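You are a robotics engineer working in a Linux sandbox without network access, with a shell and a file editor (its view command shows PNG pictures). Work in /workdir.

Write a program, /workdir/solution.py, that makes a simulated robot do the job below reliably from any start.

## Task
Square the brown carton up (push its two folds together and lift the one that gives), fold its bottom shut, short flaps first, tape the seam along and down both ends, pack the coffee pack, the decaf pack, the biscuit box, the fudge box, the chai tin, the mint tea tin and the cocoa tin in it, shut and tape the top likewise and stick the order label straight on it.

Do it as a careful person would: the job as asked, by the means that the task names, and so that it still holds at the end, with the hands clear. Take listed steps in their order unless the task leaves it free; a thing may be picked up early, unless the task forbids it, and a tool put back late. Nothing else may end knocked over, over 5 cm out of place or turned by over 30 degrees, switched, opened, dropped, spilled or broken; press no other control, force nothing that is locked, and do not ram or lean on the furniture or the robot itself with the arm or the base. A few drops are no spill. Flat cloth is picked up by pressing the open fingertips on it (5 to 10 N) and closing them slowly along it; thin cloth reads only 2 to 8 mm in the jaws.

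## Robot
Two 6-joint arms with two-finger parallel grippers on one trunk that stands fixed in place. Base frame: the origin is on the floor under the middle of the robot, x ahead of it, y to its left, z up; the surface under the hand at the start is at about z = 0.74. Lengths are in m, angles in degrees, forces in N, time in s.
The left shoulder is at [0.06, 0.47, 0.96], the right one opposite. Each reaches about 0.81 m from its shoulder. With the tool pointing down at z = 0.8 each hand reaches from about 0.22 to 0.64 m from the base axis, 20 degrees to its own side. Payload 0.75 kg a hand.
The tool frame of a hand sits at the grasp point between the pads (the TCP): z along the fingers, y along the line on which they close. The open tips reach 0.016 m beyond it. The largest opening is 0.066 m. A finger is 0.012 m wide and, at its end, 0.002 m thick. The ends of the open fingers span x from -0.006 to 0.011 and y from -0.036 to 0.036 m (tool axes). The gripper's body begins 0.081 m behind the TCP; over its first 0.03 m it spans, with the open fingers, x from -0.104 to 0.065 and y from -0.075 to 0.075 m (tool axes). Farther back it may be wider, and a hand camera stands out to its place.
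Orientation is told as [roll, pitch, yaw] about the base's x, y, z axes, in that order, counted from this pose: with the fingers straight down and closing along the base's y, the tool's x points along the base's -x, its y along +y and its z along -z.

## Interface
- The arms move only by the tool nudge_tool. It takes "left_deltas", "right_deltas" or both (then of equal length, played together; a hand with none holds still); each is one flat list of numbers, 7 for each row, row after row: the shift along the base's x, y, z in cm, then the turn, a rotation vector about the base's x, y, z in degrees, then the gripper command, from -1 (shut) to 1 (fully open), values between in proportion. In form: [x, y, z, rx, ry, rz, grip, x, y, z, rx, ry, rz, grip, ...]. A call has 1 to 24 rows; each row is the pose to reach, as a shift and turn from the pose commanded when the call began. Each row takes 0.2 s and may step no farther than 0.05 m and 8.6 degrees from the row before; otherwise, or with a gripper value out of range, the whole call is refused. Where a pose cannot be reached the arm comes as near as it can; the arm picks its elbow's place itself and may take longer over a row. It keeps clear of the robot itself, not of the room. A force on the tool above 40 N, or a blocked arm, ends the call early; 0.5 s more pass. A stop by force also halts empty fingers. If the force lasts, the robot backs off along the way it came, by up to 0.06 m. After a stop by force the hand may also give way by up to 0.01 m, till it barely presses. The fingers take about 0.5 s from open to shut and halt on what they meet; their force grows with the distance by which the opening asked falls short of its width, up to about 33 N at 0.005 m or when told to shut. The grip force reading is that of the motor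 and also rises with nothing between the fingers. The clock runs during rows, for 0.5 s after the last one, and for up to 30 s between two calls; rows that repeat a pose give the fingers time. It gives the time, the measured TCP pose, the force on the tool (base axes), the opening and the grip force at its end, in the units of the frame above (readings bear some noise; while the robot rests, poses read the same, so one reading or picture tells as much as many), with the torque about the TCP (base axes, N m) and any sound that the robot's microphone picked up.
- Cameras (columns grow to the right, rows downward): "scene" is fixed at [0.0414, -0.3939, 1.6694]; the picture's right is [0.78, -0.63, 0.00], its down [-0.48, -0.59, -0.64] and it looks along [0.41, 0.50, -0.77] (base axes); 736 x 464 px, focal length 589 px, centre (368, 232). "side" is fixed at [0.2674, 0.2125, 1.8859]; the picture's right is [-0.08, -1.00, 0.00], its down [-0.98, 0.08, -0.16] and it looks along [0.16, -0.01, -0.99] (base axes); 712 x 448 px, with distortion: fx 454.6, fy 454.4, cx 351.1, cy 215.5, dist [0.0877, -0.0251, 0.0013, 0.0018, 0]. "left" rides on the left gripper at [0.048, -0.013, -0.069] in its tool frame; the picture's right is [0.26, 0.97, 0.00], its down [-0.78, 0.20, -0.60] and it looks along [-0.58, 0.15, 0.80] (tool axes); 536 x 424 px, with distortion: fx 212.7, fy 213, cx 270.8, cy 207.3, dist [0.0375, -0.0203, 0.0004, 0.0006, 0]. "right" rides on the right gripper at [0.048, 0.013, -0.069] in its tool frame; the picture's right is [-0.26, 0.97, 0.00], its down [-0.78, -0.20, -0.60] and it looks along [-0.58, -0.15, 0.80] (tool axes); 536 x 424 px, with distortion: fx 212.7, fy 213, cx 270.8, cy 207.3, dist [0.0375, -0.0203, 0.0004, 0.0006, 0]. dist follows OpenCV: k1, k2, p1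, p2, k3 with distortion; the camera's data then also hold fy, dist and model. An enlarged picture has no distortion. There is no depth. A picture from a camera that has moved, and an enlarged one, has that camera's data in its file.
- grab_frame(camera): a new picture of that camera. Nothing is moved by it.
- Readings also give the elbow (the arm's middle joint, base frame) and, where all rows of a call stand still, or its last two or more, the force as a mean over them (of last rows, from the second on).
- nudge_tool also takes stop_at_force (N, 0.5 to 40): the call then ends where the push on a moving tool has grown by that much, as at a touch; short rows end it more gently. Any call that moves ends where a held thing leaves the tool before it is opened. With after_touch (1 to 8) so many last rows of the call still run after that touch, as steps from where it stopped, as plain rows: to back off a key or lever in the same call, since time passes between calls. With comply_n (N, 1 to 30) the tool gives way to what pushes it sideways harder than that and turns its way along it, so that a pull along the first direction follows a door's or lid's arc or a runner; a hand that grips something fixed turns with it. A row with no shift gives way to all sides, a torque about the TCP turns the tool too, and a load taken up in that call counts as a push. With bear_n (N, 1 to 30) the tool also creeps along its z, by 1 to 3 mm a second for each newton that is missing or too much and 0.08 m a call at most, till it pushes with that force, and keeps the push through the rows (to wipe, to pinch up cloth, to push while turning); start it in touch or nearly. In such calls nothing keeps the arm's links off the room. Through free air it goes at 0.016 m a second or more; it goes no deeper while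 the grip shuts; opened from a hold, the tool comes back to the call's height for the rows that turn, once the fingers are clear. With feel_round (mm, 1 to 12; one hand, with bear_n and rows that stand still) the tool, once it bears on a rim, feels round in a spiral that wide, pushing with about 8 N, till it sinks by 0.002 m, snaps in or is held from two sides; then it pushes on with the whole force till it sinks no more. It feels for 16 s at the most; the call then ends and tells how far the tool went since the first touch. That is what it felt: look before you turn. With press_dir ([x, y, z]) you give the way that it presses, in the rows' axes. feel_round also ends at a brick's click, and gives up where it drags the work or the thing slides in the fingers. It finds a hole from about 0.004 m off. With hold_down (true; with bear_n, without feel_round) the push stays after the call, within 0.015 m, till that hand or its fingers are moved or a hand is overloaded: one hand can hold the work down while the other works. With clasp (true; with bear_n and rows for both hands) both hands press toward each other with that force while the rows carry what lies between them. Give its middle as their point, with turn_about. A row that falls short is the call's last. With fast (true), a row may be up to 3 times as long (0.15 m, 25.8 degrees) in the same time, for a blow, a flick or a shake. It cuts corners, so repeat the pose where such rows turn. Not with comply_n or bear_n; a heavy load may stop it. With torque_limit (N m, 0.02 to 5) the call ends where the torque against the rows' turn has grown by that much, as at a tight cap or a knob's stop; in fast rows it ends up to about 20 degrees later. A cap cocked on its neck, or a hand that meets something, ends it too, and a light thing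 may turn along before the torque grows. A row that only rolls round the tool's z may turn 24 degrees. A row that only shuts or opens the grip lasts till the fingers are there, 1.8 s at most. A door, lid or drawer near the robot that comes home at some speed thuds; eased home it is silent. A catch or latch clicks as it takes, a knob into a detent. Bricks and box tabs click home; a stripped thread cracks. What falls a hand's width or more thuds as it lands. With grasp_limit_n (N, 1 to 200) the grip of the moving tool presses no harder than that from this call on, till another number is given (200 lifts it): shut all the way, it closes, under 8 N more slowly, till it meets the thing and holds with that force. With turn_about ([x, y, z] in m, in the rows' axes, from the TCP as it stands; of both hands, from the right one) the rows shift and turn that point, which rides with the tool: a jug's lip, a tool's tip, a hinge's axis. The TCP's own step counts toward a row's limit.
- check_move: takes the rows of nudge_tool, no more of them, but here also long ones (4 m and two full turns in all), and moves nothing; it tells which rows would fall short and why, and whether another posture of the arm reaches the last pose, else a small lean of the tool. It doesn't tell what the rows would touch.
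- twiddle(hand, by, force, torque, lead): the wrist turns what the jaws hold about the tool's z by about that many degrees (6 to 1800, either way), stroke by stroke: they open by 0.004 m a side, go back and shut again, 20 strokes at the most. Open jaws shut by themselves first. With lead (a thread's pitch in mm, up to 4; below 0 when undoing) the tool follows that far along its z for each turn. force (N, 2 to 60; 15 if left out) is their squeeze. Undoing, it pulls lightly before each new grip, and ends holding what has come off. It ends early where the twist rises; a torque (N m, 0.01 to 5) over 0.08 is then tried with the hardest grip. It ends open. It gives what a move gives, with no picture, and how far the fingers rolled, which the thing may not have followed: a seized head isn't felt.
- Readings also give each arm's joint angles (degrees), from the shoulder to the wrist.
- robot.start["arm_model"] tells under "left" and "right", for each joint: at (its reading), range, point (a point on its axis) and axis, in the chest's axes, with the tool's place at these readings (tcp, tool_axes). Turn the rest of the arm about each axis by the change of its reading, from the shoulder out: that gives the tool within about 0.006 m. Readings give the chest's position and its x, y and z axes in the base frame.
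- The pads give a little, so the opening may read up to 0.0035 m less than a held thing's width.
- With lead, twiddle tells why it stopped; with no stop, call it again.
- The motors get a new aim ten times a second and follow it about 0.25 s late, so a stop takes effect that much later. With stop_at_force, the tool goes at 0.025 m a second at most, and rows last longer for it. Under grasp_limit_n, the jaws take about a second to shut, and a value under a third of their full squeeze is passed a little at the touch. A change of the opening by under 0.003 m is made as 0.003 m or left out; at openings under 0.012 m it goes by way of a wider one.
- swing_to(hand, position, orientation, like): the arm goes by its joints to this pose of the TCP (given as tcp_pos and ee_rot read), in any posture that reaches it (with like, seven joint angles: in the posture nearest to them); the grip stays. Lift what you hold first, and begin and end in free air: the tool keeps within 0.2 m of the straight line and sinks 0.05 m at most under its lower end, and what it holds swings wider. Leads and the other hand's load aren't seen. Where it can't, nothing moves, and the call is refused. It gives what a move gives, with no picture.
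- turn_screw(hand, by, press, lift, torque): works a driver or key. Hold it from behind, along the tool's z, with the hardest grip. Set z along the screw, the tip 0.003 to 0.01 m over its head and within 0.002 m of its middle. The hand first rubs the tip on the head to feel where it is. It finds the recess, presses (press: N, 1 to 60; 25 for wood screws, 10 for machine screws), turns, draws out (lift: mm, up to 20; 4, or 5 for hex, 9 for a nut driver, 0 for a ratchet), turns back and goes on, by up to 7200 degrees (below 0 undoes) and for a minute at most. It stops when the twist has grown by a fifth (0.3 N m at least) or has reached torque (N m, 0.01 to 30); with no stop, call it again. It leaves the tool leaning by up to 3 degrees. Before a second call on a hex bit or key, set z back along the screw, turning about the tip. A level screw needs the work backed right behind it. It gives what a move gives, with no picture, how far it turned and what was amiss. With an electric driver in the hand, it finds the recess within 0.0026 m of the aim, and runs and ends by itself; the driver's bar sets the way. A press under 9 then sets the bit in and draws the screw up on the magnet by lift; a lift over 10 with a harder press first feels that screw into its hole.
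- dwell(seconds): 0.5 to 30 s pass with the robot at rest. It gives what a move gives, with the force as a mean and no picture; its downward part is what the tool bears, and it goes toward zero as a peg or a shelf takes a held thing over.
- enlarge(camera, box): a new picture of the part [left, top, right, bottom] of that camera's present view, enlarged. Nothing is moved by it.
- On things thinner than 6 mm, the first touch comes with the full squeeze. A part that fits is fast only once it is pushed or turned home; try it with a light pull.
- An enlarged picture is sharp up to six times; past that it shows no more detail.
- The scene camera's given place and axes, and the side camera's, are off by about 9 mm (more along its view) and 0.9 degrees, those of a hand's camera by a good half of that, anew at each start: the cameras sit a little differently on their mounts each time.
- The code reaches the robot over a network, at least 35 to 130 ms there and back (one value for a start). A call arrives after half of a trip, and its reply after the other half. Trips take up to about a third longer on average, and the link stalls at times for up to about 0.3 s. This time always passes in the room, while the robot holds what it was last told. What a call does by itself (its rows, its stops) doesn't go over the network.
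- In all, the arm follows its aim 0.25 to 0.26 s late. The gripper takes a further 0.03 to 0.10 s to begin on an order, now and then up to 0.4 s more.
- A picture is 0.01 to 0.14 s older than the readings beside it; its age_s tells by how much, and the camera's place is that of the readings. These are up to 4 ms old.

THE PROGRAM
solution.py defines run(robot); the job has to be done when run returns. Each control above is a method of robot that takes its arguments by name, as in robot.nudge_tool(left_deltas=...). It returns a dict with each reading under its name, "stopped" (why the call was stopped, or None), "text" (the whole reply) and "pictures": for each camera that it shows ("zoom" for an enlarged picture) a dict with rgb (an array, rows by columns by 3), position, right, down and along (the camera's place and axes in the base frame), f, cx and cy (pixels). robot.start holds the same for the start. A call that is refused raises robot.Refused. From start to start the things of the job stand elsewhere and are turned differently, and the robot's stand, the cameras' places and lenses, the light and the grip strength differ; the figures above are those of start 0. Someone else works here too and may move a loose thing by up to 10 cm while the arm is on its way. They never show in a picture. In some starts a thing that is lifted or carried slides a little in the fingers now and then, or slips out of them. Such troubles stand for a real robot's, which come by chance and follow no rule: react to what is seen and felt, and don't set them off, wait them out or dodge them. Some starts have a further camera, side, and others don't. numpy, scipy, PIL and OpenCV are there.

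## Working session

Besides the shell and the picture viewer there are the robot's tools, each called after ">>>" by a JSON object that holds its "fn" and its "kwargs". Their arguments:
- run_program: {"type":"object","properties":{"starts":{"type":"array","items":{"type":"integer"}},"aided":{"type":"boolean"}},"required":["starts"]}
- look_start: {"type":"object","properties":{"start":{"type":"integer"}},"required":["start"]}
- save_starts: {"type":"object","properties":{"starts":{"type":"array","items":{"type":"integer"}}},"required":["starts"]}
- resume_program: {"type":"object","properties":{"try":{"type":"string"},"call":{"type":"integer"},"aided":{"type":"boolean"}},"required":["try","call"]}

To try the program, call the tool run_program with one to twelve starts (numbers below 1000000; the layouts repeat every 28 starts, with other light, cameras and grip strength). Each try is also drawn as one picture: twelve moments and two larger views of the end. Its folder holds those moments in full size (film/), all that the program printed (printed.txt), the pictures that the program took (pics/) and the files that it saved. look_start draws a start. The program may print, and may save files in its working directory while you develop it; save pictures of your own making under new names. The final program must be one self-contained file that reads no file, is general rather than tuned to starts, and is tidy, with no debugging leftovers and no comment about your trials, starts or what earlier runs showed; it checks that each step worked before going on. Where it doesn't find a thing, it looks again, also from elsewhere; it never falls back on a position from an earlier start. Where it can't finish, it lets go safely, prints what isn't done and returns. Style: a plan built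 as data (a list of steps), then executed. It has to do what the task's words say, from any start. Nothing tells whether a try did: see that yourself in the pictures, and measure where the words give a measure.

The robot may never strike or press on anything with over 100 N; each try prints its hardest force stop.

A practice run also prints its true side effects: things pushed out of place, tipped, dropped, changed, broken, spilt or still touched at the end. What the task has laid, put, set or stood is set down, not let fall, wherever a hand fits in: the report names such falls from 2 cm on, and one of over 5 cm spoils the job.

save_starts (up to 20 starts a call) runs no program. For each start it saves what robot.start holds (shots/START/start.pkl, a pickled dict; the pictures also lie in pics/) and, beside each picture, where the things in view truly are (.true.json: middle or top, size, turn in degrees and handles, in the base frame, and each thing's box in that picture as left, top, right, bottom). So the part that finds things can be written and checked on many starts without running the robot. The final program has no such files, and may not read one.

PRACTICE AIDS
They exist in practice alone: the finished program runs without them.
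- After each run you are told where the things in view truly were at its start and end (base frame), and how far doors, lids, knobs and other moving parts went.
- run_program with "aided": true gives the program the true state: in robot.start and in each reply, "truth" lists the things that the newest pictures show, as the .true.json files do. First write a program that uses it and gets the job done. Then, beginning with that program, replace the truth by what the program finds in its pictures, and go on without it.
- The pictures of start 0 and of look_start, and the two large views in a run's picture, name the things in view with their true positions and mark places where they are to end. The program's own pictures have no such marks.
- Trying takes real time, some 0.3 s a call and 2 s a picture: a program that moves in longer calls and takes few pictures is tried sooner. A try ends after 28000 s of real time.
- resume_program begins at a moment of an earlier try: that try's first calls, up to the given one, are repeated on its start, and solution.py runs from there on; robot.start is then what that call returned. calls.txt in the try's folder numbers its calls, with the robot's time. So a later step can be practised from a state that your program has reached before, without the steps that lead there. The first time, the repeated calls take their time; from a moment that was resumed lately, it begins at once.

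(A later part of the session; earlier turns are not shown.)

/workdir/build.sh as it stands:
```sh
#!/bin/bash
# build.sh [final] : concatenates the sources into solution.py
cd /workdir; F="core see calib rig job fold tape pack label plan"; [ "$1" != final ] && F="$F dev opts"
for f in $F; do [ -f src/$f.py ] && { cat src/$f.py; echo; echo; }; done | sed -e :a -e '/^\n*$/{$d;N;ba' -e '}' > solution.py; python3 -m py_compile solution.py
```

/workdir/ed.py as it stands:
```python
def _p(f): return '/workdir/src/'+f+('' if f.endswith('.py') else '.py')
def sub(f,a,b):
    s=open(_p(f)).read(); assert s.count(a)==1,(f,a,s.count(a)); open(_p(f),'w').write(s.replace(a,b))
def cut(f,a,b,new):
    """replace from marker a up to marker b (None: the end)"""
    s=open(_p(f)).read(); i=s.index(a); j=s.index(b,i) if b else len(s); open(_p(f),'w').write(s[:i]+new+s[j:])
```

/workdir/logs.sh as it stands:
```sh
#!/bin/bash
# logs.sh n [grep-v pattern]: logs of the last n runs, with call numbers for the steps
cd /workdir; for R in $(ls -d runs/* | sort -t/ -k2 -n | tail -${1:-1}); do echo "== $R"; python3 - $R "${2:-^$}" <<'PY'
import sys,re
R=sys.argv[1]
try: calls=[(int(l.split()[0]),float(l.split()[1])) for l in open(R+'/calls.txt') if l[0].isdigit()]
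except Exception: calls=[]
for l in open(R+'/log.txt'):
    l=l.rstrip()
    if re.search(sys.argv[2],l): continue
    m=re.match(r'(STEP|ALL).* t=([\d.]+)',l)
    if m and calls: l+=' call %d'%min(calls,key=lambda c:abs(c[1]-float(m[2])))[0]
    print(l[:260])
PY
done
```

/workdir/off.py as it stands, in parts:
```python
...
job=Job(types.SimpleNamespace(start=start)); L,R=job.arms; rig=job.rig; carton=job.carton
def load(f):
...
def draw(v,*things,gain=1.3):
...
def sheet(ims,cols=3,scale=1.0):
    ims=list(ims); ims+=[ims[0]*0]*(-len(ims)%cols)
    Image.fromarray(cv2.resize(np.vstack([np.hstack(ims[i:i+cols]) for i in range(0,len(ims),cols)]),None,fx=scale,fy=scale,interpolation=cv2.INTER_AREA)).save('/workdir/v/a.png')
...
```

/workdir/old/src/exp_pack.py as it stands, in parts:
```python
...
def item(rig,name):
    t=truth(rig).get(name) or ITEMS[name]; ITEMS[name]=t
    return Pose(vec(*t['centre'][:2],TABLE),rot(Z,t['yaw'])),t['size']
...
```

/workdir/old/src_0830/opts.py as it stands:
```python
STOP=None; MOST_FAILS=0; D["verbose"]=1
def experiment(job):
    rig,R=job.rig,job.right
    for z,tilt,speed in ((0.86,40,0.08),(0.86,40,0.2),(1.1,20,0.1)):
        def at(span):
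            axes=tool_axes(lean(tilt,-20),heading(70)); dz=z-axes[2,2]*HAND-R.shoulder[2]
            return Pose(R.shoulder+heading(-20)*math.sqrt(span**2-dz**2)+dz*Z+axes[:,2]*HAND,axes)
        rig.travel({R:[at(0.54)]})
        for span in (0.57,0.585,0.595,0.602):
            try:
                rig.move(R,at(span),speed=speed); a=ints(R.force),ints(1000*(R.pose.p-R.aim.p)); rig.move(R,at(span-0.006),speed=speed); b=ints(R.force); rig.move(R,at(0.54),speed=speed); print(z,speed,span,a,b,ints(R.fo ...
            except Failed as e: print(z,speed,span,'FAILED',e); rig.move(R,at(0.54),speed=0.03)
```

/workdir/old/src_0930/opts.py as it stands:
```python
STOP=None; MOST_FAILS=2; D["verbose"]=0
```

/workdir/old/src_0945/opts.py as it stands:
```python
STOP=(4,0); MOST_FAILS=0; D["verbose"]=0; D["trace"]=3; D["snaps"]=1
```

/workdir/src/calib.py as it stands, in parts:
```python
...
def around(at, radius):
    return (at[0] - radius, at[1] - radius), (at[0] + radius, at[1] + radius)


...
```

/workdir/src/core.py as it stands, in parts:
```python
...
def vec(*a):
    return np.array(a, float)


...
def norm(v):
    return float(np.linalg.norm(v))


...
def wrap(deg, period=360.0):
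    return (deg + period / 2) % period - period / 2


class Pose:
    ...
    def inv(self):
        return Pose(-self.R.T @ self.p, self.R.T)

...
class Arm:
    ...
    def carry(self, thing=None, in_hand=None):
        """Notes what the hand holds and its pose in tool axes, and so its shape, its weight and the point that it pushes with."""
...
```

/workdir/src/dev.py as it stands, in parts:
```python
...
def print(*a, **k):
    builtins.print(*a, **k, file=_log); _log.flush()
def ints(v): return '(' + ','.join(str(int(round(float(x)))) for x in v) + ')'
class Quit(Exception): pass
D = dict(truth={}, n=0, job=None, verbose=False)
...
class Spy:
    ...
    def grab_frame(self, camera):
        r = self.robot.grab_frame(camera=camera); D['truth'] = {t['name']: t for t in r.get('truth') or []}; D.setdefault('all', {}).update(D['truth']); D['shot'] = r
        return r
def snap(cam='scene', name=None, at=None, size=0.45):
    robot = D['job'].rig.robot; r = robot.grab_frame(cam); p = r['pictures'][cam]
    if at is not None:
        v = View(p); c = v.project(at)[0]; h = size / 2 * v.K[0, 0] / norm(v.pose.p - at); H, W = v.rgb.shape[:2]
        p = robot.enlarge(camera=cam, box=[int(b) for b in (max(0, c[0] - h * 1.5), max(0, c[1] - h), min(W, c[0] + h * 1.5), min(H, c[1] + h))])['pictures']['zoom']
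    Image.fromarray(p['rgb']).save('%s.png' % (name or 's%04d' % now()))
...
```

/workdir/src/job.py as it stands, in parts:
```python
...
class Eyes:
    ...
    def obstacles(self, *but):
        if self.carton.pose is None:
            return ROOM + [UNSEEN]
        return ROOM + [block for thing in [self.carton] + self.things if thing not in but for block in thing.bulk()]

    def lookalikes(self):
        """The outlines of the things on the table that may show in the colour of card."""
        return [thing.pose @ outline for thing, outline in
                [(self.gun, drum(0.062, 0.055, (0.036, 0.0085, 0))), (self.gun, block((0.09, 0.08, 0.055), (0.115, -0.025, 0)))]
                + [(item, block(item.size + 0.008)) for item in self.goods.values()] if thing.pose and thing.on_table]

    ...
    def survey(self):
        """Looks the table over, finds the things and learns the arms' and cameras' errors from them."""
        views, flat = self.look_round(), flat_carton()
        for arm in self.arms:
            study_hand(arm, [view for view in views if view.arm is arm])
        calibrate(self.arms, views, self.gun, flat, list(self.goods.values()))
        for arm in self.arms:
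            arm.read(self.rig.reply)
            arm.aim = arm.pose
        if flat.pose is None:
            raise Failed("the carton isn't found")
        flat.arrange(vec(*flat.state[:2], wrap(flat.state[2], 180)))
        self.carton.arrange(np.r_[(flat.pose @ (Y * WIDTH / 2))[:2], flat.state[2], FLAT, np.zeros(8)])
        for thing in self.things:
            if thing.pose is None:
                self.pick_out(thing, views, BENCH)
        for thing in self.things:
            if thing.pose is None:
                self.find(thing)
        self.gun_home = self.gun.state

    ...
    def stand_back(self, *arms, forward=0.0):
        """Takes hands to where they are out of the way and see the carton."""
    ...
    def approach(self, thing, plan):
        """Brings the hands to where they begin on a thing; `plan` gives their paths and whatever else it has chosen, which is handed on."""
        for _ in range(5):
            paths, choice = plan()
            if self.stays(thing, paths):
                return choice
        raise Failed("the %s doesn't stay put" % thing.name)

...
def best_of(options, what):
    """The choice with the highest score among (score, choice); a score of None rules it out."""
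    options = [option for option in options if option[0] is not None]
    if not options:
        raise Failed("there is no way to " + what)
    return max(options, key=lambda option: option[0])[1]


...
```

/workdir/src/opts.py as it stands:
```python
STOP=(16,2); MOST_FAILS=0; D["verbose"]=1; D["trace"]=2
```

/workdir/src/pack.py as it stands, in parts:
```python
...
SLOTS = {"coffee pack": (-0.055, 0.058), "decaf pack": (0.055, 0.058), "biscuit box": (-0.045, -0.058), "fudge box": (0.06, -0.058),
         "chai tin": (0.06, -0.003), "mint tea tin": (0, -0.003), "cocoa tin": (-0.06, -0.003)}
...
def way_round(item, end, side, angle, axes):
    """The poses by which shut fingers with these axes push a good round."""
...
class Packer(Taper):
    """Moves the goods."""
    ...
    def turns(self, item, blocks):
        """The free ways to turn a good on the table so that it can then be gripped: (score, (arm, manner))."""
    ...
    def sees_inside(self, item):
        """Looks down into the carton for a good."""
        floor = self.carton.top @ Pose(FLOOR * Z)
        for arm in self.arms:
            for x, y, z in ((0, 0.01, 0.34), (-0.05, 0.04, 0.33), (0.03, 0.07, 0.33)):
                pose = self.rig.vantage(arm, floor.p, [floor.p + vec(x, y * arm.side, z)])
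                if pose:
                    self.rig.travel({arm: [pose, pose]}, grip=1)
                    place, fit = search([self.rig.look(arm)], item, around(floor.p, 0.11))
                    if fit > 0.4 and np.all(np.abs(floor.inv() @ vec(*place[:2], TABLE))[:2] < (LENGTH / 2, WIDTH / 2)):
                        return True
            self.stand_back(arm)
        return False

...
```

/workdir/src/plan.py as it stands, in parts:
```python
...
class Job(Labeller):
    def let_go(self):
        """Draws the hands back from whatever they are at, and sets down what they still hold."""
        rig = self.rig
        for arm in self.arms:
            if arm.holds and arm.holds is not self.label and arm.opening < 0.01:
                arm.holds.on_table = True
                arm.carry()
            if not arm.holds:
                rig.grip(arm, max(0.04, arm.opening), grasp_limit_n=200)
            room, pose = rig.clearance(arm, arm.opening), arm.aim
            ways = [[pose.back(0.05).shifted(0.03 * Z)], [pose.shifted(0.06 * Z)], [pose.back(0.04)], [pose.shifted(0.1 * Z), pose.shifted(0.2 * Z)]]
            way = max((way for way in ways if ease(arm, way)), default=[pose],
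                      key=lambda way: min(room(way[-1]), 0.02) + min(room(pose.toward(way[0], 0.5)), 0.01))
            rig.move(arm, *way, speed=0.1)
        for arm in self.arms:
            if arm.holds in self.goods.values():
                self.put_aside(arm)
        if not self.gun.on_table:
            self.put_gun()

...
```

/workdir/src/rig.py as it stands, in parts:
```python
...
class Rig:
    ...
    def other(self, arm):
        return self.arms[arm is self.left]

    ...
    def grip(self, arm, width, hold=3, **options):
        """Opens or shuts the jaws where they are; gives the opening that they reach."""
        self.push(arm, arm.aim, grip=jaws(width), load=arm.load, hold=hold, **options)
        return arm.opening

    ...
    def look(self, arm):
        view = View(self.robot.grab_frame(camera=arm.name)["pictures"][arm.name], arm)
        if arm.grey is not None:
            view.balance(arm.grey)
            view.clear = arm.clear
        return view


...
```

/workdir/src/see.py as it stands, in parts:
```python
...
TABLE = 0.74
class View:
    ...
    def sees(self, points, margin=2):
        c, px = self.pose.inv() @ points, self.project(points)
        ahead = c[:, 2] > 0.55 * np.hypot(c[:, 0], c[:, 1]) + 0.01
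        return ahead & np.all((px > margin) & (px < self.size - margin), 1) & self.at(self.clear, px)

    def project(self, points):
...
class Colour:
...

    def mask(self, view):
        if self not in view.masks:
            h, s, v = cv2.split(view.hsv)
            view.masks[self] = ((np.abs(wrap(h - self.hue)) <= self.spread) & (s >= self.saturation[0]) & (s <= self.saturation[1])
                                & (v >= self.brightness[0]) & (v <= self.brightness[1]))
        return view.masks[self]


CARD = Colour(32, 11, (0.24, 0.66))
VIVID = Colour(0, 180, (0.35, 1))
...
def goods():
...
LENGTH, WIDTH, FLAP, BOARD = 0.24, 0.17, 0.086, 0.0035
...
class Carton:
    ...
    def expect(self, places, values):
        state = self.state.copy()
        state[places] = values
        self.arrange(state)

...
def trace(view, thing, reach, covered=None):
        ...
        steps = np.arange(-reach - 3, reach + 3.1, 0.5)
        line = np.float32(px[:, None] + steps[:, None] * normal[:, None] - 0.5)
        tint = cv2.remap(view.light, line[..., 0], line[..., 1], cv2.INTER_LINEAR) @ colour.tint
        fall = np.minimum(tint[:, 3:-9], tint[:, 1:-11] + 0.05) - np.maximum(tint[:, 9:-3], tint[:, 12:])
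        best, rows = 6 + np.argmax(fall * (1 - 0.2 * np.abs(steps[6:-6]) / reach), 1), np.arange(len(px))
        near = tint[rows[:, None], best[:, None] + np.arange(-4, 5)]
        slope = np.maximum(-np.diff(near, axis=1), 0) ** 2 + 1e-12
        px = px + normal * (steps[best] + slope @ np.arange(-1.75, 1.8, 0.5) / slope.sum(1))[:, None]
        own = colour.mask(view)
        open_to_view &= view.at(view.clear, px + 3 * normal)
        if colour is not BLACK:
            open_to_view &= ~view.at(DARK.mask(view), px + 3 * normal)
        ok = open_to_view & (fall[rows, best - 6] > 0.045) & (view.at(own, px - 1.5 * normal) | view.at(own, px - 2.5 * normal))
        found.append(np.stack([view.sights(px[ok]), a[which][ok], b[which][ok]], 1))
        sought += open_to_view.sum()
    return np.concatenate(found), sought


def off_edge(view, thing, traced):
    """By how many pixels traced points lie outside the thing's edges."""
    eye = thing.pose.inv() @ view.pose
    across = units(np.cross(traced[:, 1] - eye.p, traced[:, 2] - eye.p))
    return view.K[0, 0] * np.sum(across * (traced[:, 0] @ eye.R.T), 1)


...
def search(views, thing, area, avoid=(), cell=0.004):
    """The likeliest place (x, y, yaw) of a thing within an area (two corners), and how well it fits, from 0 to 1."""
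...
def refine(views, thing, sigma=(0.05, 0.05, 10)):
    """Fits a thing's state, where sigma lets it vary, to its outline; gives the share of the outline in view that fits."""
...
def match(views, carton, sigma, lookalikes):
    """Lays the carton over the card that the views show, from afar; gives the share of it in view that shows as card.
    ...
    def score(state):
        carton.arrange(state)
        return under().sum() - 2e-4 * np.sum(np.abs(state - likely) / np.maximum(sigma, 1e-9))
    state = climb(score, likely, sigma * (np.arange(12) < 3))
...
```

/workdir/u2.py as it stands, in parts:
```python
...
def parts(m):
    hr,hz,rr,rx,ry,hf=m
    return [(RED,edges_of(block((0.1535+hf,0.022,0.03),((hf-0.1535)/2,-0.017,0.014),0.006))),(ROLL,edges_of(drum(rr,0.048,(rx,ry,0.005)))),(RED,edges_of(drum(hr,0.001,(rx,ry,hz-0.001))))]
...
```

```bash
cd /workdir; ./logs.sh 1 | cut -c1-200 | tail -32
```

```text
== runs/138_start0
resume (np.float64(0.0), (16, 1))
STEP 16.1 fold_long  t=784.2 call 501
   confirm True m0.99 (0,0,0) est (393,-53,793) y-21 sh87 U(77,39,82,1) | err(-7,0,1) -0.3 up(0,0,10) phi88 fT=38 lT=89 rT=84
   t=791.2 l tip(353,20,904) e(-4,-1,0) F(-4,3,2) r tip(314,-120,918) e(0,-1,-1) F(3,5,-5) box(400,-52,792) x(-94,35,0) phi88 fT=38 lT=89 rT=84 lB=90 fB=90
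   t=792.3 l tip(349,12,899) e(-5,-4,-1) F(-5,5,2) r tip(315,-120,918) e(0,0,-1) F(3,5,-5) box(400,-52,792) x(-94,35,0) phi88 fT=40 lT=89 rT=84 lB=90 fB=90
   t=793.5 l tip(346,2,888) e(-5,-4,0) F(-2,2,3) r tip(315,-120,918) e(1,0,-1) F(3,5,-6) box(400,-52,792) x(-94,35,0) phi88 fT=53 lT=89 lB=90 rT=86 fB=90
   t=794.9 l tip(343,-5,875) e(-5,-2,0) F(-1,0,6) r tip(315,-120,918) e(0,0,-1) F(3,6,-5) box(400,-52,792) x(-94,35,0) phi88 lT=89 fT=66 lB=90 fB=90 rT=87
   t=796.0 l tip(341,-8,861) e(-4,-1,-1) F(-3,2,6) r tip(315,-119,918) e(1,0,-1) F(4,6,-6) box(400,-52,792) x(-94,35,0) phi88 lT=90 fT=80 lB=90 fB=90 rT=89
   t=797.2 l tip(341,-10,850) e(-4,0,2) F(1,-2,11) r tip(315,-119,918) e(1,0,-1) F(4,7,-6) box(400,-52,792) x(-94,35,0) phi88 lT=90 fT=90 lB=90 fB=90 rT=90
   t=798.3 l tip(341,-10,849) e(-4,0,2) F(-2,1,18) r tip(315,-119,919) e(0,1,-1) F(4,5,-6) box(400,-52,792) x(-94,35,0) phi88 lT=90 fT=90 lB=90 fB=90 rT=90
   t=799.5 l tip(341,-10,849) e(-4,0,2) F(-3,2,19) r tip(317,-113,917) e(1,0,-2) F(4,5,-6) box(400,-52,792) x(-94,35,0) phi88 lT=90 fT=90 bT=6 lB=90 fB=90 rT=90
   t=800.6 l tip(341,-10,849) e(-4,0,2) F(-3,2,19) r tip(322,-102,913) e(1,0,-1) F(3,2,-4) box(400,-52,792) x(-94,35,0) phi88 lT=90 fT=90 bT=16 lB=90 fB=90 rT=90
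   t=801.8 l tip(341,-10,849) e(-4,0,2) F(-3,0,18) r tip(326,-91,907) e(1,1,-1) F(3,2,-4) box(400,-52,792) x(-94,35,0) phi88 lT=90 fT=90 bT=26 lB=90 fB=90 rT=90
   t=802.9 l tip(341,-10,849) e(-4,0,2) F(-2,1,18) r tip(331,-77,897) e(2,3,1) F(4,7,-3) box(400,-52,792) x(-94,35,0) phi88 lT=90 bT=41 fT=90 lB=90 fB=90 rT=90
   t=804.1 l tip(341,-10,849) e(-4,0,2) F(-2,2,19) r tip(336,-63,879) e(2,3,0) F(3,4,4) box(400,-52,792) x(-94,35,0) phi88 lT=90 bT=63 fT=90 lB=90 fB=90 rT=90
   t=805.3 l tip(341,-10,849) e(-4,0,2) F(-2,1,19) r tip(338,-57,856) e(1,1,-3) F(4,7,0) box(400,-52,792) x(-94,35,0) phi88 lT=90 bT=86 fT=90 lB=90 fB=90 bB=90
   t=806.2 l tip(341,-10,849) e(-4,0,2) F(-2,0,18) r tip(340,-54,851) e(2,3,3) F(5,8,6) box(400,-52,792) x(-94,35,0) phi88 lT=90 bT=90 fT=90 lB=90 fB=90 bB=90
   t=807.4 l tip(342,-9,851) e(-3,1,1) F(-6,6,12) box(400,-52,792) x(-94,35,0) phi88 lT=90 bT=90 fT=90 lB=90 fB=90 bB=90
   t=808.5 l tip(341,-12,853) e(-3,1,1) F(4,-4,6) box(400,-52,792) x(-94,35,0) phi88 lT=90 bT=90 fT=90 lB=90 bB=90 fB=90
   t=809.6 l tip(341,-17,853) e(-3,0,2) F(5,-9,4) box(400,-52,792) x(-94,35,0) phi88 lT=90 bT=90 fT=90 lB=90 bB=90 fB=90
   t=810.8 l tip(341,-22,853) e(-3,0,2) F(6,-9,3) box(400,-52,792) x(-94,35,0) phi88 lT=90 bT=90 fT=90 lB=90 bB=90 rT=90
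   t=812.0 l tip(341,-27,853) e(-2,0,2) F(5,-8,4) box(400,-52,792) x(-94,35,0) phi88 lT=90 bT=90 fT=90 lB=90 bB=90 rT=90
   t=813.4 l tip(342,-31,853) e(-2,0,2) F(6,-10,2) box(400,-52,792) x(-94,35,0) phi88 lT=90 bT=90 fT=90 lB=90 bB=90 rT=90
   t=814.6 l tip(342,-31,850) e(-2,1,1) F(5,-7,5) box(400,-52,792) x(-94,35,0) phi88 lT=90 bT=90 fT=90 lB=90 bB=90 fB=90
   t=815.6 l tip(342,-30,850) e(-3,1,2) F(1,1,12) box(400,-52,792) x(-94,35,0) phi88 lT=90 bT=90 fT=90 lB=90 bB=90 fB=90
   watch t=821 m0.98 q0.95 n1 est (394,-55,793) y-22 sh86 U(90,91,88,89) | err(-6,-2,0) -1.3 up(0,0,10) phi88 bT=90 fB=90 fT=90 lB=90 lT=90 rT=90
STEP 16.2 stop t=820.8 call 552
```

```bash
cd /workdir; cat > /tmp/g.py <<'E'
from off import *
V,d=load('runs/131_start0/v0767_watch.pkl'); s0=carton.state
for it in job.goods.values(): it.on_table=False
sigma=np.r_[0.04,0.04,12,3,np.zeros(4),np.full(4,20)]
ims=[draw(v,carton) for v in V]
carton.expect([8,10],74)
m=match(V,carton,sigma,job.lookalikes()); print(carton.state)
ims+=[draw(v,carton) for v in V]
for im,v in zip(ims,V):
    for p in job.lookalikes():
        if v.sees(p).any(): cv2.polylines(im,[cv2.convexHull(np.int32(v.project(p)))],True,(255,0,255))
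sheet(ims,2,1.0)
E
./py /tmp/g.py;  echo 'STOP=(16,2); MOST_FAILS=0; D["verbose"]=1' > src/opts.py; ./build.sh
```

```text
[  0.3826  -0.0441 -65.6728  87.8467  90.      90.      90.      90.      79.      92.6     85.      -0.0555]
```

>>> {"fn": "resume_program", "kwargs": {"try": "131_start0", "call": 501, "aided": true}}

```text
start 0: the program ran to its end; ended at 807 s after 14 calls; force stops 0; side effects: tp carton back top is still touched; tp carton front top is still touched; picture: runs/139_start0/film.png
truly, at the start (base frame, m): brown carton middle [0.45, 0.115, 0.742], turned -90.0 degrees; coffee pack middle [0.34, 0.4, 0.757], turned 113.0 degrees; brown carton inside top [0.405, 0.115, 0.828], turned -90.0 degrees; decaf pack middle [0.501, 0.296, 0.757], turned -92.0 degrees; biscuit box middle [0.618, 0.315, 0.755], turned -50.0 degrees; fudge box middle [0.638, 0.139, 0.754], turned 56.0 degrees; chai tin middle [0.518, 0.513, 0.758], turned -165.0 degrees; mint tea tin middle [0.341, 0.506, 0.758], turned -32.0 degrees; cocoa tin middle [0.457, 0.405, 0.758], turned -176.0 degrees; order label middle [0.695, -0.27, 0.815], turned -90.0 degrees; brown carton back bottom flap middle [0.356, -0.055, 0.752], turned to 0.0 degrees (shut 90.0, open 0.0); brown carton front bottom flap middle [0.356, 0.115, 0.742], turned to 0.0 degrees (shut 90.0, open 0.0); brown carton left bottom flap middle [0.36, 0.15, 0.749], turned to 0.0 degrees (shut 90.0, open 0.0); brown carton back wall middle [0.45, -0.055, 0.752], turned to 178.0 degrees (shut 90.0, open 0.0); brown carton left wall middle [0.45, 0.15, 0.749], turned to 2.0 degrees (shut 90.0, open 0.0); brown carton right wall middle [0.45, -0.09, 0.745], turned to 2.0 degrees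 (shut 90.0, open 0.0)
truly, at the end (base frame, m): brown carton middle [0.427, 0.03, 0.792], turned -21.0 degrees; brown carton inside top [0.397, -0.052, 0.748], turned -21.0 degrees; biscuit box middle [0.332, -0.091, 0.762], turned -20.0 degrees; fudge box middle [0.431, -0.131, 0.761], turned -21.0 degrees; chai tin middle [0.45, -0.075, 0.765], turned 67.0 degrees; mint tea tin middle [0.403, -0.059, 0.761], turned -23.0 degrees; order label middle [0.695, -0.27, 0.815], turned -90.0 degrees; brown carton left top flap middle [0.327, -0.024, 0.839], turned to 90.0 degrees (shut 90.0, open 0.0); brown carton front top flap middle [0.412, -0.011, 0.843], turned to 90.2 degrees (shut 90.0, open 0.0); brown carton left wall middle [0.286, -0.01, 0.792], turned to 87.7 degrees (shut 90.0, open 0.0); brown carton back top flap middle [0.388, -0.095, 0.843], turned to 90.3 degrees (shut 90.0, open 0.0); brown carton back wall middle [0.373, -0.135, 0.792], turned to 92.3 degrees (shut 90.0, open 0.0); brown carton right top flap middle [0.473, -0.082, 0.839], turned to 90.0 degrees (shut 90.0, open 0.0); brown carton back bottom flap middle [0.388, -0.095, 0.742], turned to 90.0 degrees (shut 90.0, open 0.0); brown carton right bottom flap middle [0.473, -0.082, 0.745], turned to 89.7 degrees (shut 90.0, open 0.0); brown carton right wall middle [0.514, -0.096, 0.792], turned to 87.7 degrees (shut 90.0, open 0.0)
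truly, parts that move: brown carton back bottom flap turns from 90 (shut) to 0 (open) degrees: 0 at the start, 0 to 90 on the way, 90 at the end; brown carton front bottom flap turns from 90 (shut) to 0 (open) degrees: 0 at the start, 0 to 90 on the way, 90 at the end; brown carton left bottom flap turns from 90 (shut) to 0 (open) degrees: 0 at the start, 0 to 0 on the way, 0 at the end; brown carton back wall turns from 90 (shut) to 0 (open) degrees: 178 at the start, 92.2 to 178 on the way, 92.3 at the end; brown carton left wall turns from 90 (shut) to 0 (open) degrees: 2 at the start, 2 to 87.8 on the way, 87.7 at the end; brown carton right wall turns from 90 (shut) to 0 (open) degrees: 2 at the start, 2 to 87.7 on the way, 87.7 at the end; brown carton back top flap turns from 90 (shut) to 0 (open) degrees: -0.1 at the start, -0.1 to 90.3 on the way, 90.3 at the end; brown carton front top flap turns from 90 (shut) to 0 (open) degrees: 38.2 at the start, 38.2 to 90.3 on the way, 90.2 at the end
```

```bash
cd /workdir; ./logs.sh 1 | cut -c1-200 | tail -12
```

```text
== runs/139_start0
resume (np.float64(0.0), (16, 1))
STEP 16.1 fold_long  t=784.2 call 501
   confirm True m0.99 (0,0,0) est (393,-53,793) y-21 sh87 U(77,39,82,1) | err(-7,0,1) -0.3 up(0,0,10) phi88 fB=90 fT=38 lT=89 rT=84
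   watch t=807 m0.98 q0.94 n1 est (394,-54,793) y-22 sh86 U(90,90,88,89) | err(-6,-2,1) -1.2 up(0,0,10) phi88 bT=90 fB=90 fT=90 lT=90 rT=90
STEP 16.2 stop t=806.6 call 512
```

View /workdir/v/a.png

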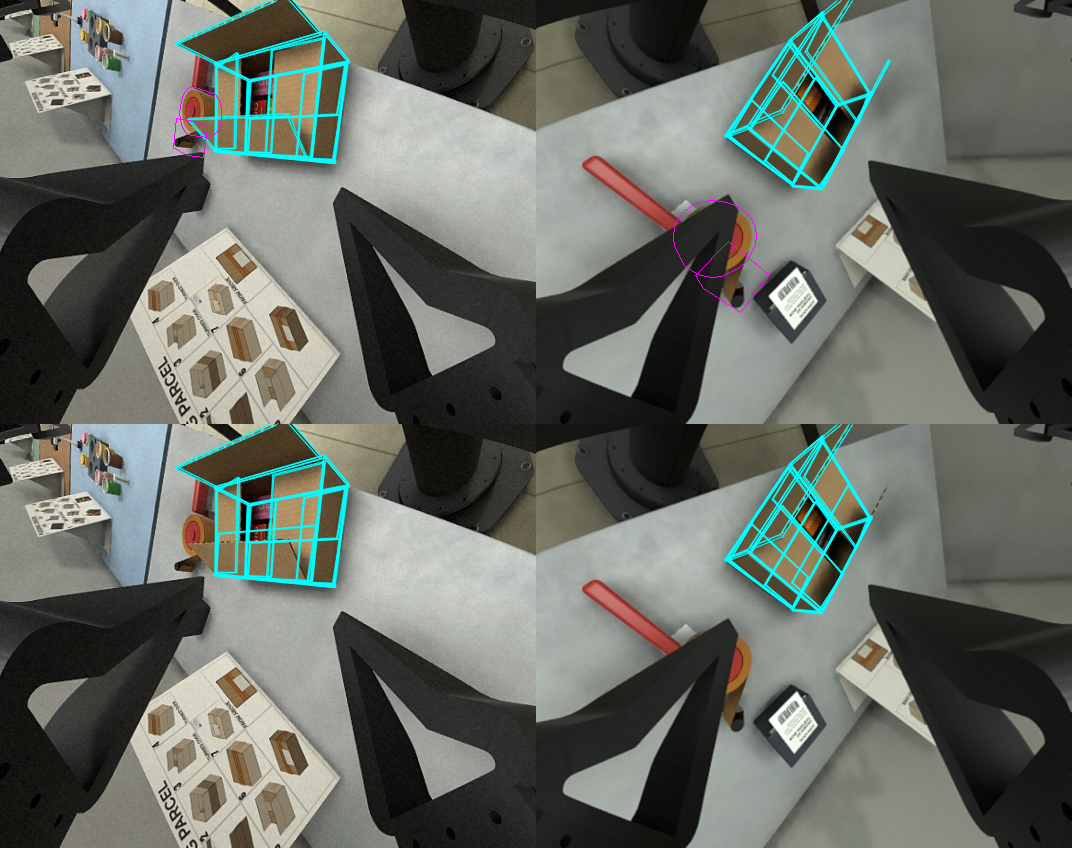

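```bash
cd /workdir; cat > /tmp/e.py <<'E'
from ed import *
sub('see','2e-4 * np.sum(np.abs(state - likely) / np.maximum(sigma, 1e-9))','np.repeat([2e-4, 5e-4], [4, 8]) @ (np.abs(state - likely) / np.maximum(sigma, 1e-9))')
E
./py /tmp/e.py; ./py /tmp/g.py; grep -n "" runs/131_start0/log.txt | sed -n '/STEP 10.2/,/STEP 11.0/p' | cut -c1-160; grep -n "" runs/131_start1/log.txt | sed -n '/STEP 13.2/,/STEP 14.0/p' | cut -c1-160
```

```text
[  0.3826  -0.0441 -65.6728  87.8467  90.      90.      90.      90.      74.      40.8946  84.      -0.0555]
71:STEP 10.2 pack fudge box t=424.1
72:   turn fudge box (632,139,56)
73:   confirm True q0.89 fudg(-7,0,0)
74:   confirm True q0.86 fudg(-7,1,0)
75:   pick_out True q0.89 fudg(-6,1,0)
76:   turned t=445 (579,162,54)
77:   turn fudge box (579,162,54)
78:   confirm True q0.90 fudg(-7,0,0)
79:   confirm True q0.88 fudg(-6,0,0)
80:   pick_out True q0.76 fudg(-6,1,-1)
81:   turned t=464 (590,153,42)
82:   turn fudge box (590,153,42)
83:   confirm True q0.90 fudg(-6,1,0)
84:   confirm True q0.86 fudg(-6,0,0)
85:   pick_out True q0.76 fudg(-6,1,0)
86:   turned t=480 (598,141,33)
87:   confirm True q0.90 fudg(-6,0,0)
88:   confirm True q0.91 fudg(-6,0,0)
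89:   lifted fudge box t=494 left g(-16,0,26) z(41,0,-91) o43.7
90:   set down t=504.2 | l p(379,-113,785) e(0,1,2) r0.3 F(-4,6,2) o52.6
91:   inside True fit 0.80 at(58,-55,-82) yaw -1 tilt 0
92:STEP 11.0 watch  t=512.0
95:STEP 13.2 pack cocoa tin t=514.8
96:   confirm True q0.90 coco(1,1,0)
97:   pick_out True q0.56 coco(-1,0,-1)
98:   confirm True q0.56 coco(-1,0,-1)
99:  >> t=526.5 stopped in row 6 (left hand): the held thing left the tool; the commanded pose is now the measured one
100:   FAILED t=526.5 | l p(363,209,868) e(0,0,0) r0.0 F(0,0,0) o29.4 | r p(371,-321,1067) e(0,0,0) r0.0 F(1,0,0) o65.9
101:    est (385,-51,793) y-55 sh87 U(1,2,-8,1) | err(0,2,0) -0.6 up(0,0,10) phi88 fB=90 lB=90
102:pack the cocoa tin: stopped in row 6 (left hand): the held thing left the tool; the commanded pose is now the measured one
103:   spare place cocoa tin (365,200,0)
104:   set down t=536.4 | l p(370,184,793) e(2,-16,19) r3.0 F(-4,-1,27) o65.0
105:   watch t=540 m0.98 q0.85 n2 est (385,-51,793) y-55 sh86 U(1,2,3,1) | err(0,1,1) -0.4 up(0,0,10) phi88 
106:   recovered t=540
107:   pick_out True q0.88 coco(1,1,1)
108:STEP 13.3 check false t=542.4
109:STEP 13.0 watch  t=542.4
110:   watch t=545 m0.98 q0.80 n2 est (385,-51,793) y-54 sh87 U(1,2,0,-1) | err(0,1,1) -0.4 up(0,0,10) phi88 
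111:STEP 13.1 shift -55 t=544.8
112:STEP 13.2 pack cocoa tin t=544.8
113:   confirm True q0.89 coco(0,1,0)
114:   pick_out True q0.48 coco(2,0,0)
115:   confirm True q0.48 coco(2,0,0)
116:   lifted cocoa tin t=556 left g(2,0,34) z(0,0,-100) o47.7
117:   set down t=565.1 | l p(350,-10,783) e(-4,3,-2) r0.8 F(-4,6,1) o55.7
118:   inside False fit 0.52 at(-56,-2,-78) yaw 0 tilt 0
119:   pick_out False q0.48 coco(9,241,42)
120:   pick_out False q0.48 coco(9,241,42)
121:   pick_out False q0.48 coco(9,241,42)
122:   pick_out False q0.48 coco(9,241,42)
123:   pick_out False q0.48 coco(9,241,42)
124:   pick_out False q0.48 coco(9,241,42)
125:STEP 14.0 watch  t=623.4
```

```bash
cd /workdir; ./logs.sh 9 | sed -n '/131_start0/,/131_start1/p' | grep "STEP 10.2"; cat > /tmp/g.py <<'E'
from off import *
ims=[]
for f in sorted(glob.glob('runs/131_start1/v05[2-7]*_pick.pkl'))[:3]+glob.glob('runs/131_start1/v057*_packed.pkl'):
    V,d=load(f); print(f); t=job.goods['cocoa tin']; v=V[0]
    c=v.project(t.pose.p if 'pick' in f else carton.pose.p)[0].astype(int); h=70 if 'pick' in f else 110
    m=t.parts[0][0].mask(v); im=draw(v,t); im2=v.rgb.copy(); im2[m]=(255,0,255)
    for i in (im,im2): ims.append(cv2.resize(cv2.copyMakeBorder(i,200,200,200,200,0)[c[1]-h+200:c[1]+h+200,c[0]-h+200:c[0]+h+200],(300,300)))
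    if 'packed' in f: print(search([v],t,around(carton.pose.p,0.11)))
sheet(ims,4,1.0)
E
./py /tmp/g.py
```

```text
runs/131_start1/v0520_pick.pkl
runs/131_start1/v0542_pick.pkl
runs/131_start1/v0550_pick.pkl
```

View /workdir/v/a.png

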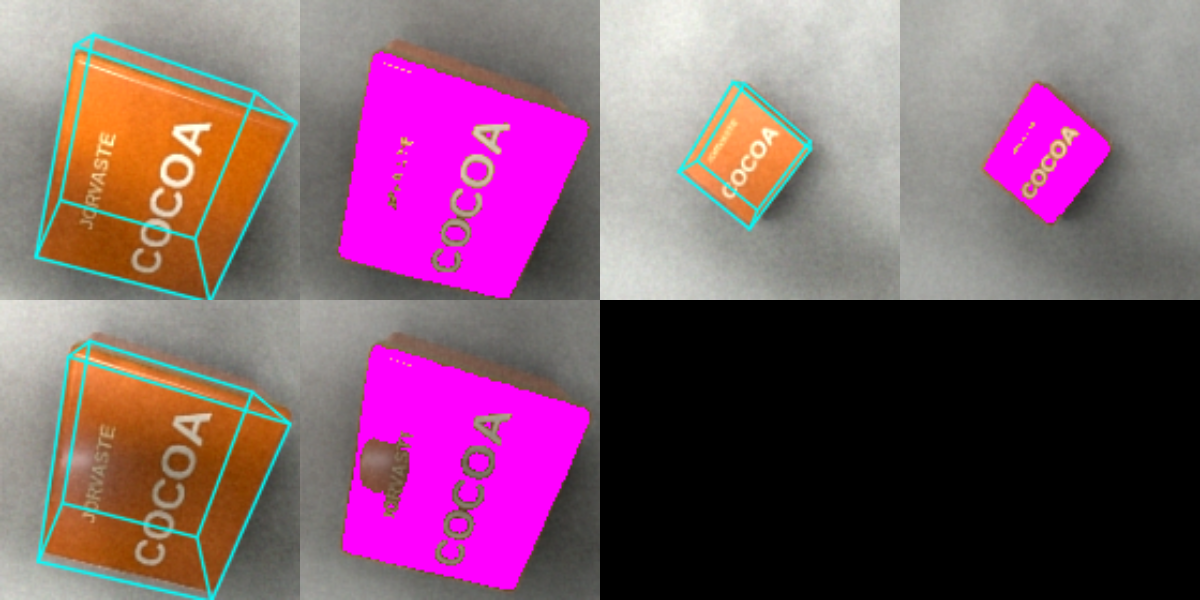

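```bash
cd /workdir; cat > /tmp/e.py <<'E'
from ed import *
cut('see','    def mask(self, view):','CARD = Colour','''    def mask(self, view, pale=False):
        """Where a picture shows it; a pale face, seen aslant, counts only if that is asked for."""
        least = min(self.saturation[0], 0.33) if pale else self.saturation[0]
        if (self, least) not in view.masks:
            h, s, v = cv2.split(view.hsv)
            view.masks[self, least] = ((np.abs(wrap(h - self.hue)) <= self.spread) & (s >= least) & (s <= self.saturation[1])
                                       & (v >= self.brightness[0]) & (v <= self.brightness[1]))
        return view.masks[self, least]


''')
sub('see','own = colour.mask(view)\n','own = colour.mask(view, pale=True)\n')
E
./py /tmp/e.py; grep -n "masks" src/*.py; grep -n "STEP 10.2" runs/131_start0/log.txt; awk '$2>423 && $2<446' runs/131_start0/calls.txt | head -30 | cut -c1-80; cat > /tmp/g.py <<'E'
from off import *
ims=[]
for f in sorted(glob.glob('runs/131_start1/v05[2-7]*_pick.pkl'))[:3]:
    V,d=load(f); print(refine(V,job.goods['cocoa tin']))
for f in sorted(glob.glob('runs/131_start[0-3]/v0*_packed.pkl'))[6::7]:
    V,d=load(f); print(f); t=job.goods['cocoa tin']; v=V[0]
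    c=v.project(carton.pose.p)[0].astype(int); h=90
    m=t.parts[0][0].mask(v); im=draw(v); im2=v.rgb.copy(); im2[m]=(255,0,255)
    for i in (im,im2): ims.append(cv2.resize(cv2.copyMakeBorder(i,200,200,200,200,0)[c[1]-h+200:c[1]+h+200,c[0]-h+200:c[0]+h+200],(300,300)))
    print(search([v],t,around(carton.pose.p,0.11)))
sheet(ims,4,1.0)
E
./py /tmp/g.py
```

```text
src/see.py:17:        self.arm, self.masks = arm, {}
src/see.py:87:        if (self, least) not in view.masks:
src/see.py:89:            view.masks[self, least] = ((np.abs(wrap(h - self.hue)) <= self.spread) & (s >= least) & (s <= self.saturation[1])
src/see.py:91:        return view.masks[self, least]
71:STEP 10.2 pack fudge box t=424.1
263 424.1 s nudge_tool
264 424.2 s grab_frame
265 424.3 s grab_frame
266 426.2 s nudge_tool
267 428.8 s nudge_tool
268 429.7 s nudge_tool
269 429.8 s grab_frame
270 430.8 s nudge_tool
271 431.6 s nudge_tool
272 432.4 s nudge_tool
273 433.2 s nudge_tool
274 433.5 s grab_frame
275 434.9 s nudge_tool
276 436.4 s nudge_tool
277 440.8 s nudge_tool
278 444.7 s nudge_tool
279 444.9 s grab_frame
0.7941176470588235
0.88
0.45454545454545453
runs/131_start0/v0622_packed.pkl
(array([ 0.3592, -0.0142, 40.8174]), 0.5122293829917908)
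runs/131_start1/v0588_packed.pkl
(array([  0.2951,  -0.1091, -32.7404]), 0.5199907422065735)
runs/131_start2/v0599_packed.pkl
(array([  0.3732,  -0.0144, -32.7404]), 0.45733800530433655)
runs/131_start3/v0620_packed.pkl
(array([  0.3635,  -0.018 , -45.    ]), 0.5338912010192871)
```

View /workdir/v/a.png

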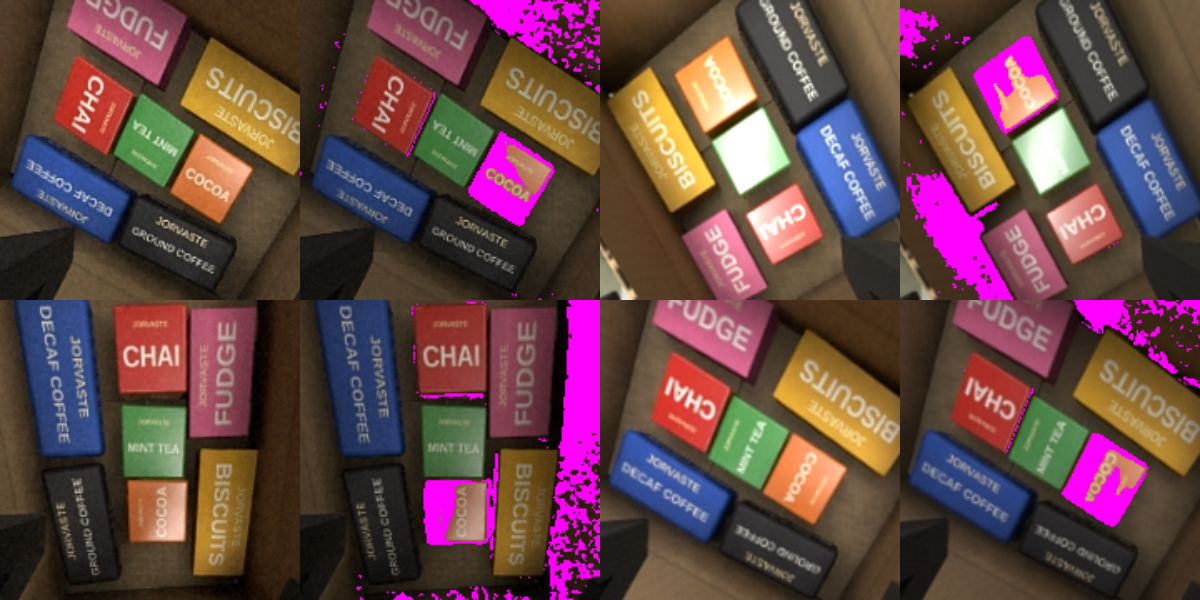

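```bash
cd /workdir; cat > /tmp/e.py <<'E'
from ed import *
sub('see','''    """By how many pixels traced points lie outside the thing's edges."""''','''    """By how many pixels traced points lie outside the thing's edges; from close by, where edges look round, by fewer."""''')
sub('see','return view.K[0, 0] * np.sum(across * (traced[:, 0] @ eye.R.T), 1)','return view.K[0, 0] * min(1.0, norm(eye.p - thing.centre) / 0.16) * np.sum(across * (traced[:, 0] @ eye.R.T), 1)')
cut('pack','                    place, fit = search([self.rig.look(arm)], item','            self.stand_back(arm)\n        return False','''                    views = [self.rig.look(arm)]
                    for area in (around(floor @ (*SLOTS[item.name], 0), 0.02), around(floor.p, 0.11)):
                        place, fit = search(views, item, area)
                        if fit > 0.4 and np.all(np.abs(floor.inv() @ vec(*place[:2], TABLE))[:2] < (LENGTH / 2 - 0.01, WIDTH / 2 - 0.01)):
                            return True
''')
cut('plan','        for arm in self.arms:\n            if arm.holds and arm.holds is not','            if not arm.holds:','''        for arm in self.arms:
            if arm.holds and arm.holds is not self.label and rig.grip(arm, 0, hold=9) < 0.01:
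                arm.holds.on_table = True
                arm.carry()
''')
E
./py /tmp/e.py; ./py /tmp/g.py | head -3; cat src/calib.py; cat > src/opts.py <<'E'
STOP=(10,3); MOST_FAILS=0; D["verbose"]=1
_wr=way_round
def turn(self,item):
        rig = self.rig
        def plan():
            arm, manner = best_of(self.turns(item, self.obstacles(item)), "reach the " + item.name)
            self.stand_back(rig.other(arm))
            return {arm: way_round(item, *manner)[:2]}, (arm, manner)
        arm, manner = self.approach(item, plan)
        way = way_round(item, *manner); print(manner[:3],manner[3][:,2],manner[3][:,1])
        rig.grip(arm, 0, grasp_limit_n=200)
        for k,p in enumerate(way[1:]):
            (rig.move if k<2 else rig.push)(arm,p,speed=0.04)
            snap('scene','t%d'%k,item.pose.p,0.15); t=D['job'].rig.robot.grab_frame('scene'); tr=[x for x in t['truth'] if x['name']==item.name]
            print(k,ints(1000*(item.pose.inv()@arm.pose@vec(0.0025,0,0.016))),ints(1000*(arm.pose.p-p.p)),tr and (tr[0]['centre'],tr[0]['yaw']))
        raise Quit()
Packer.turn=turn
E
./build.sh
```

```text
0.7647058823529411
0.88
0.45454545454545453
# ---------------------------------------------------------------- calibration

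BENCH = ((0.2, -0.7), (0.8, 0.8))  # the part of the table that the arms can work on
FINGERTIPS = np.array([[0.0085, -0.0328, 0.016], [0.0085, 0.0328, 0.016]])
ARM_SIGMA = np.r_[np.full(6, 3.0), np.full(3, 0.005), np.full(3, 0.4)]


def around(at, radius):
    return (at[0] - radius, at[1] - radius), (at[0] + radius, at[1] + radius)


def study_hand(arm, views):
    """Learns a hand camera's colour balance and where it sees the open fingers."""
    arm.grey = np.median(np.vstack([view.grey() for view in views]), 0)
    bright = np.sort([view.rgb.max(2) for view in views], 0)[-2] / arm.grey.mean()
    dark = cv2.resize(np.float32(bright), None, fx=4, fy=4, interpolation=cv2.INTER_CUBIC) < 0.65
    outlines = sorted(cv2.findContours(np.uint8(dark), cv2.RETR_EXTERNAL, cv2.CHAIN_APPROX_NONE)[0], key=len)[-2:]
    outlines = sorted(((c[:, 0] + 0.5) / 4 for c in outlines), key=lambda c: c[:, 0].mean())
    arm.tips = views[0].sights([c[np.argmax(c @ vec(0.55 * inward + 0.25 * arm.side, -1))] for c, inward in zip(outlines, (1, -1))])
    arm.clear = cv2.dilate(np.uint8(cv2.GaussianBlur(bright, (3, 3), 0) < 0.55), np.ones((3, 3))) == 0
    for view in views:
        view.balance(arm.grey)
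        view.clear = arm.clear


def tip_misses(view):
    seen = (view.arm.lens @ view.in_hand).inv() @ FINGERTIPS
    return view.K[0, 0] * (seen[:, :2] / seen[:, 2:] - view.arm.tips[:, :2] / view.arm.tips[:, 2:]).ravel()


def adjust(arms, views, things, misses, soft, tips=0.7):
    """Fits both arms' joint offsets, their cameras' seats and the things' places to what was seen."""
    own = [next(view for view in views if view.arm is arm) for arm in arms]

    def all_misses(x):
        for arm, numbers in zip(arms, x[:24].reshape(2, 12)):
            arm.offsets, arm.lens = numbers[:6], Pose(numbers[6:9], from_turn(numbers[9:]))
        for view in views:
            view.place()
        for thing, place in zip(things, x[24:].reshape(-1, 3)):
            thing.arrange(place)
        return np.concatenate([misses()] + [tip_misses(view) * soft / tips for view in own] * 4)

    x = np.concatenate([np.r_[arm.offsets, arm.lens.p, turn_of(arm.lens.R)] for arm in arms] + [thing.state for thing in things])
    sigma = np.r_[ARM_SIGMA, ARM_SIGMA, np.tile([0.05, 0.05, 10], len(things))]
    return solve(all_misses, x, sigma, soft, likely=np.r_[np.zeros(24), x[24:]])[1]


def keep_clear_of(things):
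    """Circles on the table that the things fill."""
    return [(thing.pose @ vec(*foot), max(size[:2]) / 2 + 0.03) for thing in things for _, size, foot in thing.blocks]


def spot(views, thing, avoid):
    """Where most single views find a thing, with each view's own finding; nothing if none does."""
    finds = [(view, *search([view], thing, BENCH, avoid, 0.008)) for view in views]
    finds = [find for find in finds if find[2] > 0.45]
    if not finds:
        return []
    near = lambda find: [other for other in finds if norm(other[1][:2] - find[1][:2]) < 0.08]
    finds = near(max(finds, key=lambda find: sum(fit - 0.4 for _, _, fit in near(find)) + find[2]))
    thing.arrange(max(finds, key=lambda find: find[2])[1])
    return finds


def calibrate(arms, views, gun, carton, items):
    """Finds the things and the arms' errors together; gives the things that it found."""
    sightings = {gun: spot(views, gun, [])}
    taken = keep_clear_of([gun] if gun.pose else [])
    sightings.update({thing: spot(views, thing, taken) for thing in [carton] + items if thing.blocks[0][0] is not BLACK})
    middle = lambda thing: vec(0, 0, thing.blocks[0][2][2] + thing.blocks[0][1][2] / 2)
    marks = [(view, thing, view.project(vec(*place[:2], TABLE) + middle(thing))[0])
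             for thing, finds in sightings.items() for view, place, _ in finds]
    things = [thing for thing, finds in sightings.items() if finds]
    for soft in (10, 3):
        adjust(arms, views, things, lambda: np.concatenate([v.project(t.pose @ middle(t))[0] - px for v, t, px in marks]), soft)
    for thing in things:
        thing.arrange(search(views, thing, around(thing.state, 0.04))[0])
    for reach, soft in ((9, 3.0), (5, 1.2), (3, 0.6)):
        traces = [(view, thing, trace(view, thing, reach)[0]) for view in views for thing in things]
        traces = [t for t in traces if len(t[2]) > 2]
        misses = adjust(arms, views, things, lambda: np.concatenate([off_edge(*t) for t in traces]), soft)
    return misses
```

>>> {"fn": "resume_program", "kwargs": {"try": "131_start0", "call": 265, "aided": true}}

```text
start 0: the program ran to its end; ended at 448 s after 40 calls; force stops 0; side effects: none; picture: runs/140_start0/film.png
truly, at the start (base frame, m): brown carton middle [0.45, 0.115, 0.742], turned -90.0 degrees; coffee pack middle [0.34, 0.4, 0.757], turned 113.0 degrees; brown carton inside top [0.405, 0.115, 0.828], turned -90.0 degrees; decaf pack middle [0.501, 0.296, 0.757], turned -92.0 degrees; biscuit box middle [0.618, 0.315, 0.755], turned -50.0 degrees; fudge box middle [0.638, 0.139, 0.754], turned 56.0 degrees; chai tin middle [0.518, 0.513, 0.758], turned -165.0 degrees; mint tea tin middle [0.341, 0.506, 0.758], turned -32.0 degrees; cocoa tin middle [0.457, 0.405, 0.758], turned -176.0 degrees; order label middle [0.695, -0.27, 0.815], turned -90.0 degrees; brown carton back bottom flap middle [0.356, -0.055, 0.752], turned to 0.0 degrees (shut 90.0, open 0.0); brown carton front bottom flap middle [0.356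, 0.115, 0.742], turned to 0.0 degrees (shut 90.0, open 0.0); brown carton left bottom flap middle [0.36, 0.15, 0.749], turned to 0.0 degrees (shut 90.0, open 0.0); brown carton back wall middle [0.45, -0.055, 0.752], turned to 178.0 degrees (shut 90.0, open 0.0); brown carton left wall middle [0.45, 0.15, 0.749], turned to 2.0 degrees (shut 90.0, open 0.0); brown carton right wall middle [0.45, -0.09, 0.745], turned to 2.0 degrees (shut 90.0, open 0.0)
truly, at the end (base frame, m): brown carton middle [0.465, 0.001, 0.792], turned -54.0 degrees; coffee pack middle [0.409, 0.014, 0.764], turned 126.0 degrees; decaf pack middle [0.467, -0.063, 0.764], turned -53.0 degrees; biscuit box middle [0.323, -0.042, 0.762], turned -54.0 degrees; fudge box middle [0.59, 0.162, 0.754], turned 50.0 degrees; chai tin middle [0.518, 0.513, 0.758], turned -165.0 degrees; mint tea tin middle [0.341, 0.506, 0.758], turned -32.0 degrees; cocoa tin middle [0.457, 0.405, 0.758], turned -176.0 degrees; order label middle [0.695, -0.27, 0.815], turned -90.0 degrees; brown carton front top flap middle [0.464, 0.0, 0.886], turned to 1.0 degrees (shut 90.0, open 0.0); brown carton front bottom flap middle [0.43, -0.024, 0.742], turned to 90.2 degrees (shut 90.0, open 0.0); carton leaflet middle [0.839, 0.13, 0.873], turned -90.0 degrees; brown carton right top flap middle [0.468, -0.151, 0.882], turned to -0.0 degrees (shut 90.0, open 0.0); brown carton left bottom flap middle [0.352, 0.012, 0.746], turned to 89.9 degrees (shut 90.0, open 0.0); brown carton left wall middle [0.325, 0.046, 0.792], turned to 87.7 degrees (shut 90.0, open 0.0); brown carton left top flap middle [0.325, 0.046, 0.882], turned to 0.1 degrees (shut 90.0, open 0.0)
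truly, parts that move: brown carton back bottom flap turns from 90 (shut) to 0 (open) degrees: 0 at the start, -0.9 to 90.3 on the way, 90.2 at the end; brown carton front bottom flap turns from 90 (shut) to 0 (open) degrees: 0 at the start, -0.8 to 90.4 on the way, 90.2 at the end; brown carton left bottom flap turns from 90 (shut) to 0 (open) degrees: 0 at the start, 0 to 154.5 on the way, 89.9 at the end; brown carton back wall turns from 90 (shut) to 0 (open) degrees: 178 at the start, 45 to 178 on the way, 92.3 at the end; brown carton left wall turns from 90 (shut) to 0 (open) degrees: 2 at the start, 2 to 135 on the way, 87.7 at the end; brown carton right wall turns from 90 (shut) to 0 (open) degrees: 2 at the start, 2 to 135 on the way, 87.7 at the end; brown carton back top flap turns from 90 (shut) to 0 (open) degrees: 0 at the start, -1 to 1.2 on the way, 1.2 at the end; brown carton front top flap turns from 90 (shut) to 0 (open) degrees: 0 at the start, 0 to 3.1 on the way, 1 at the end
```

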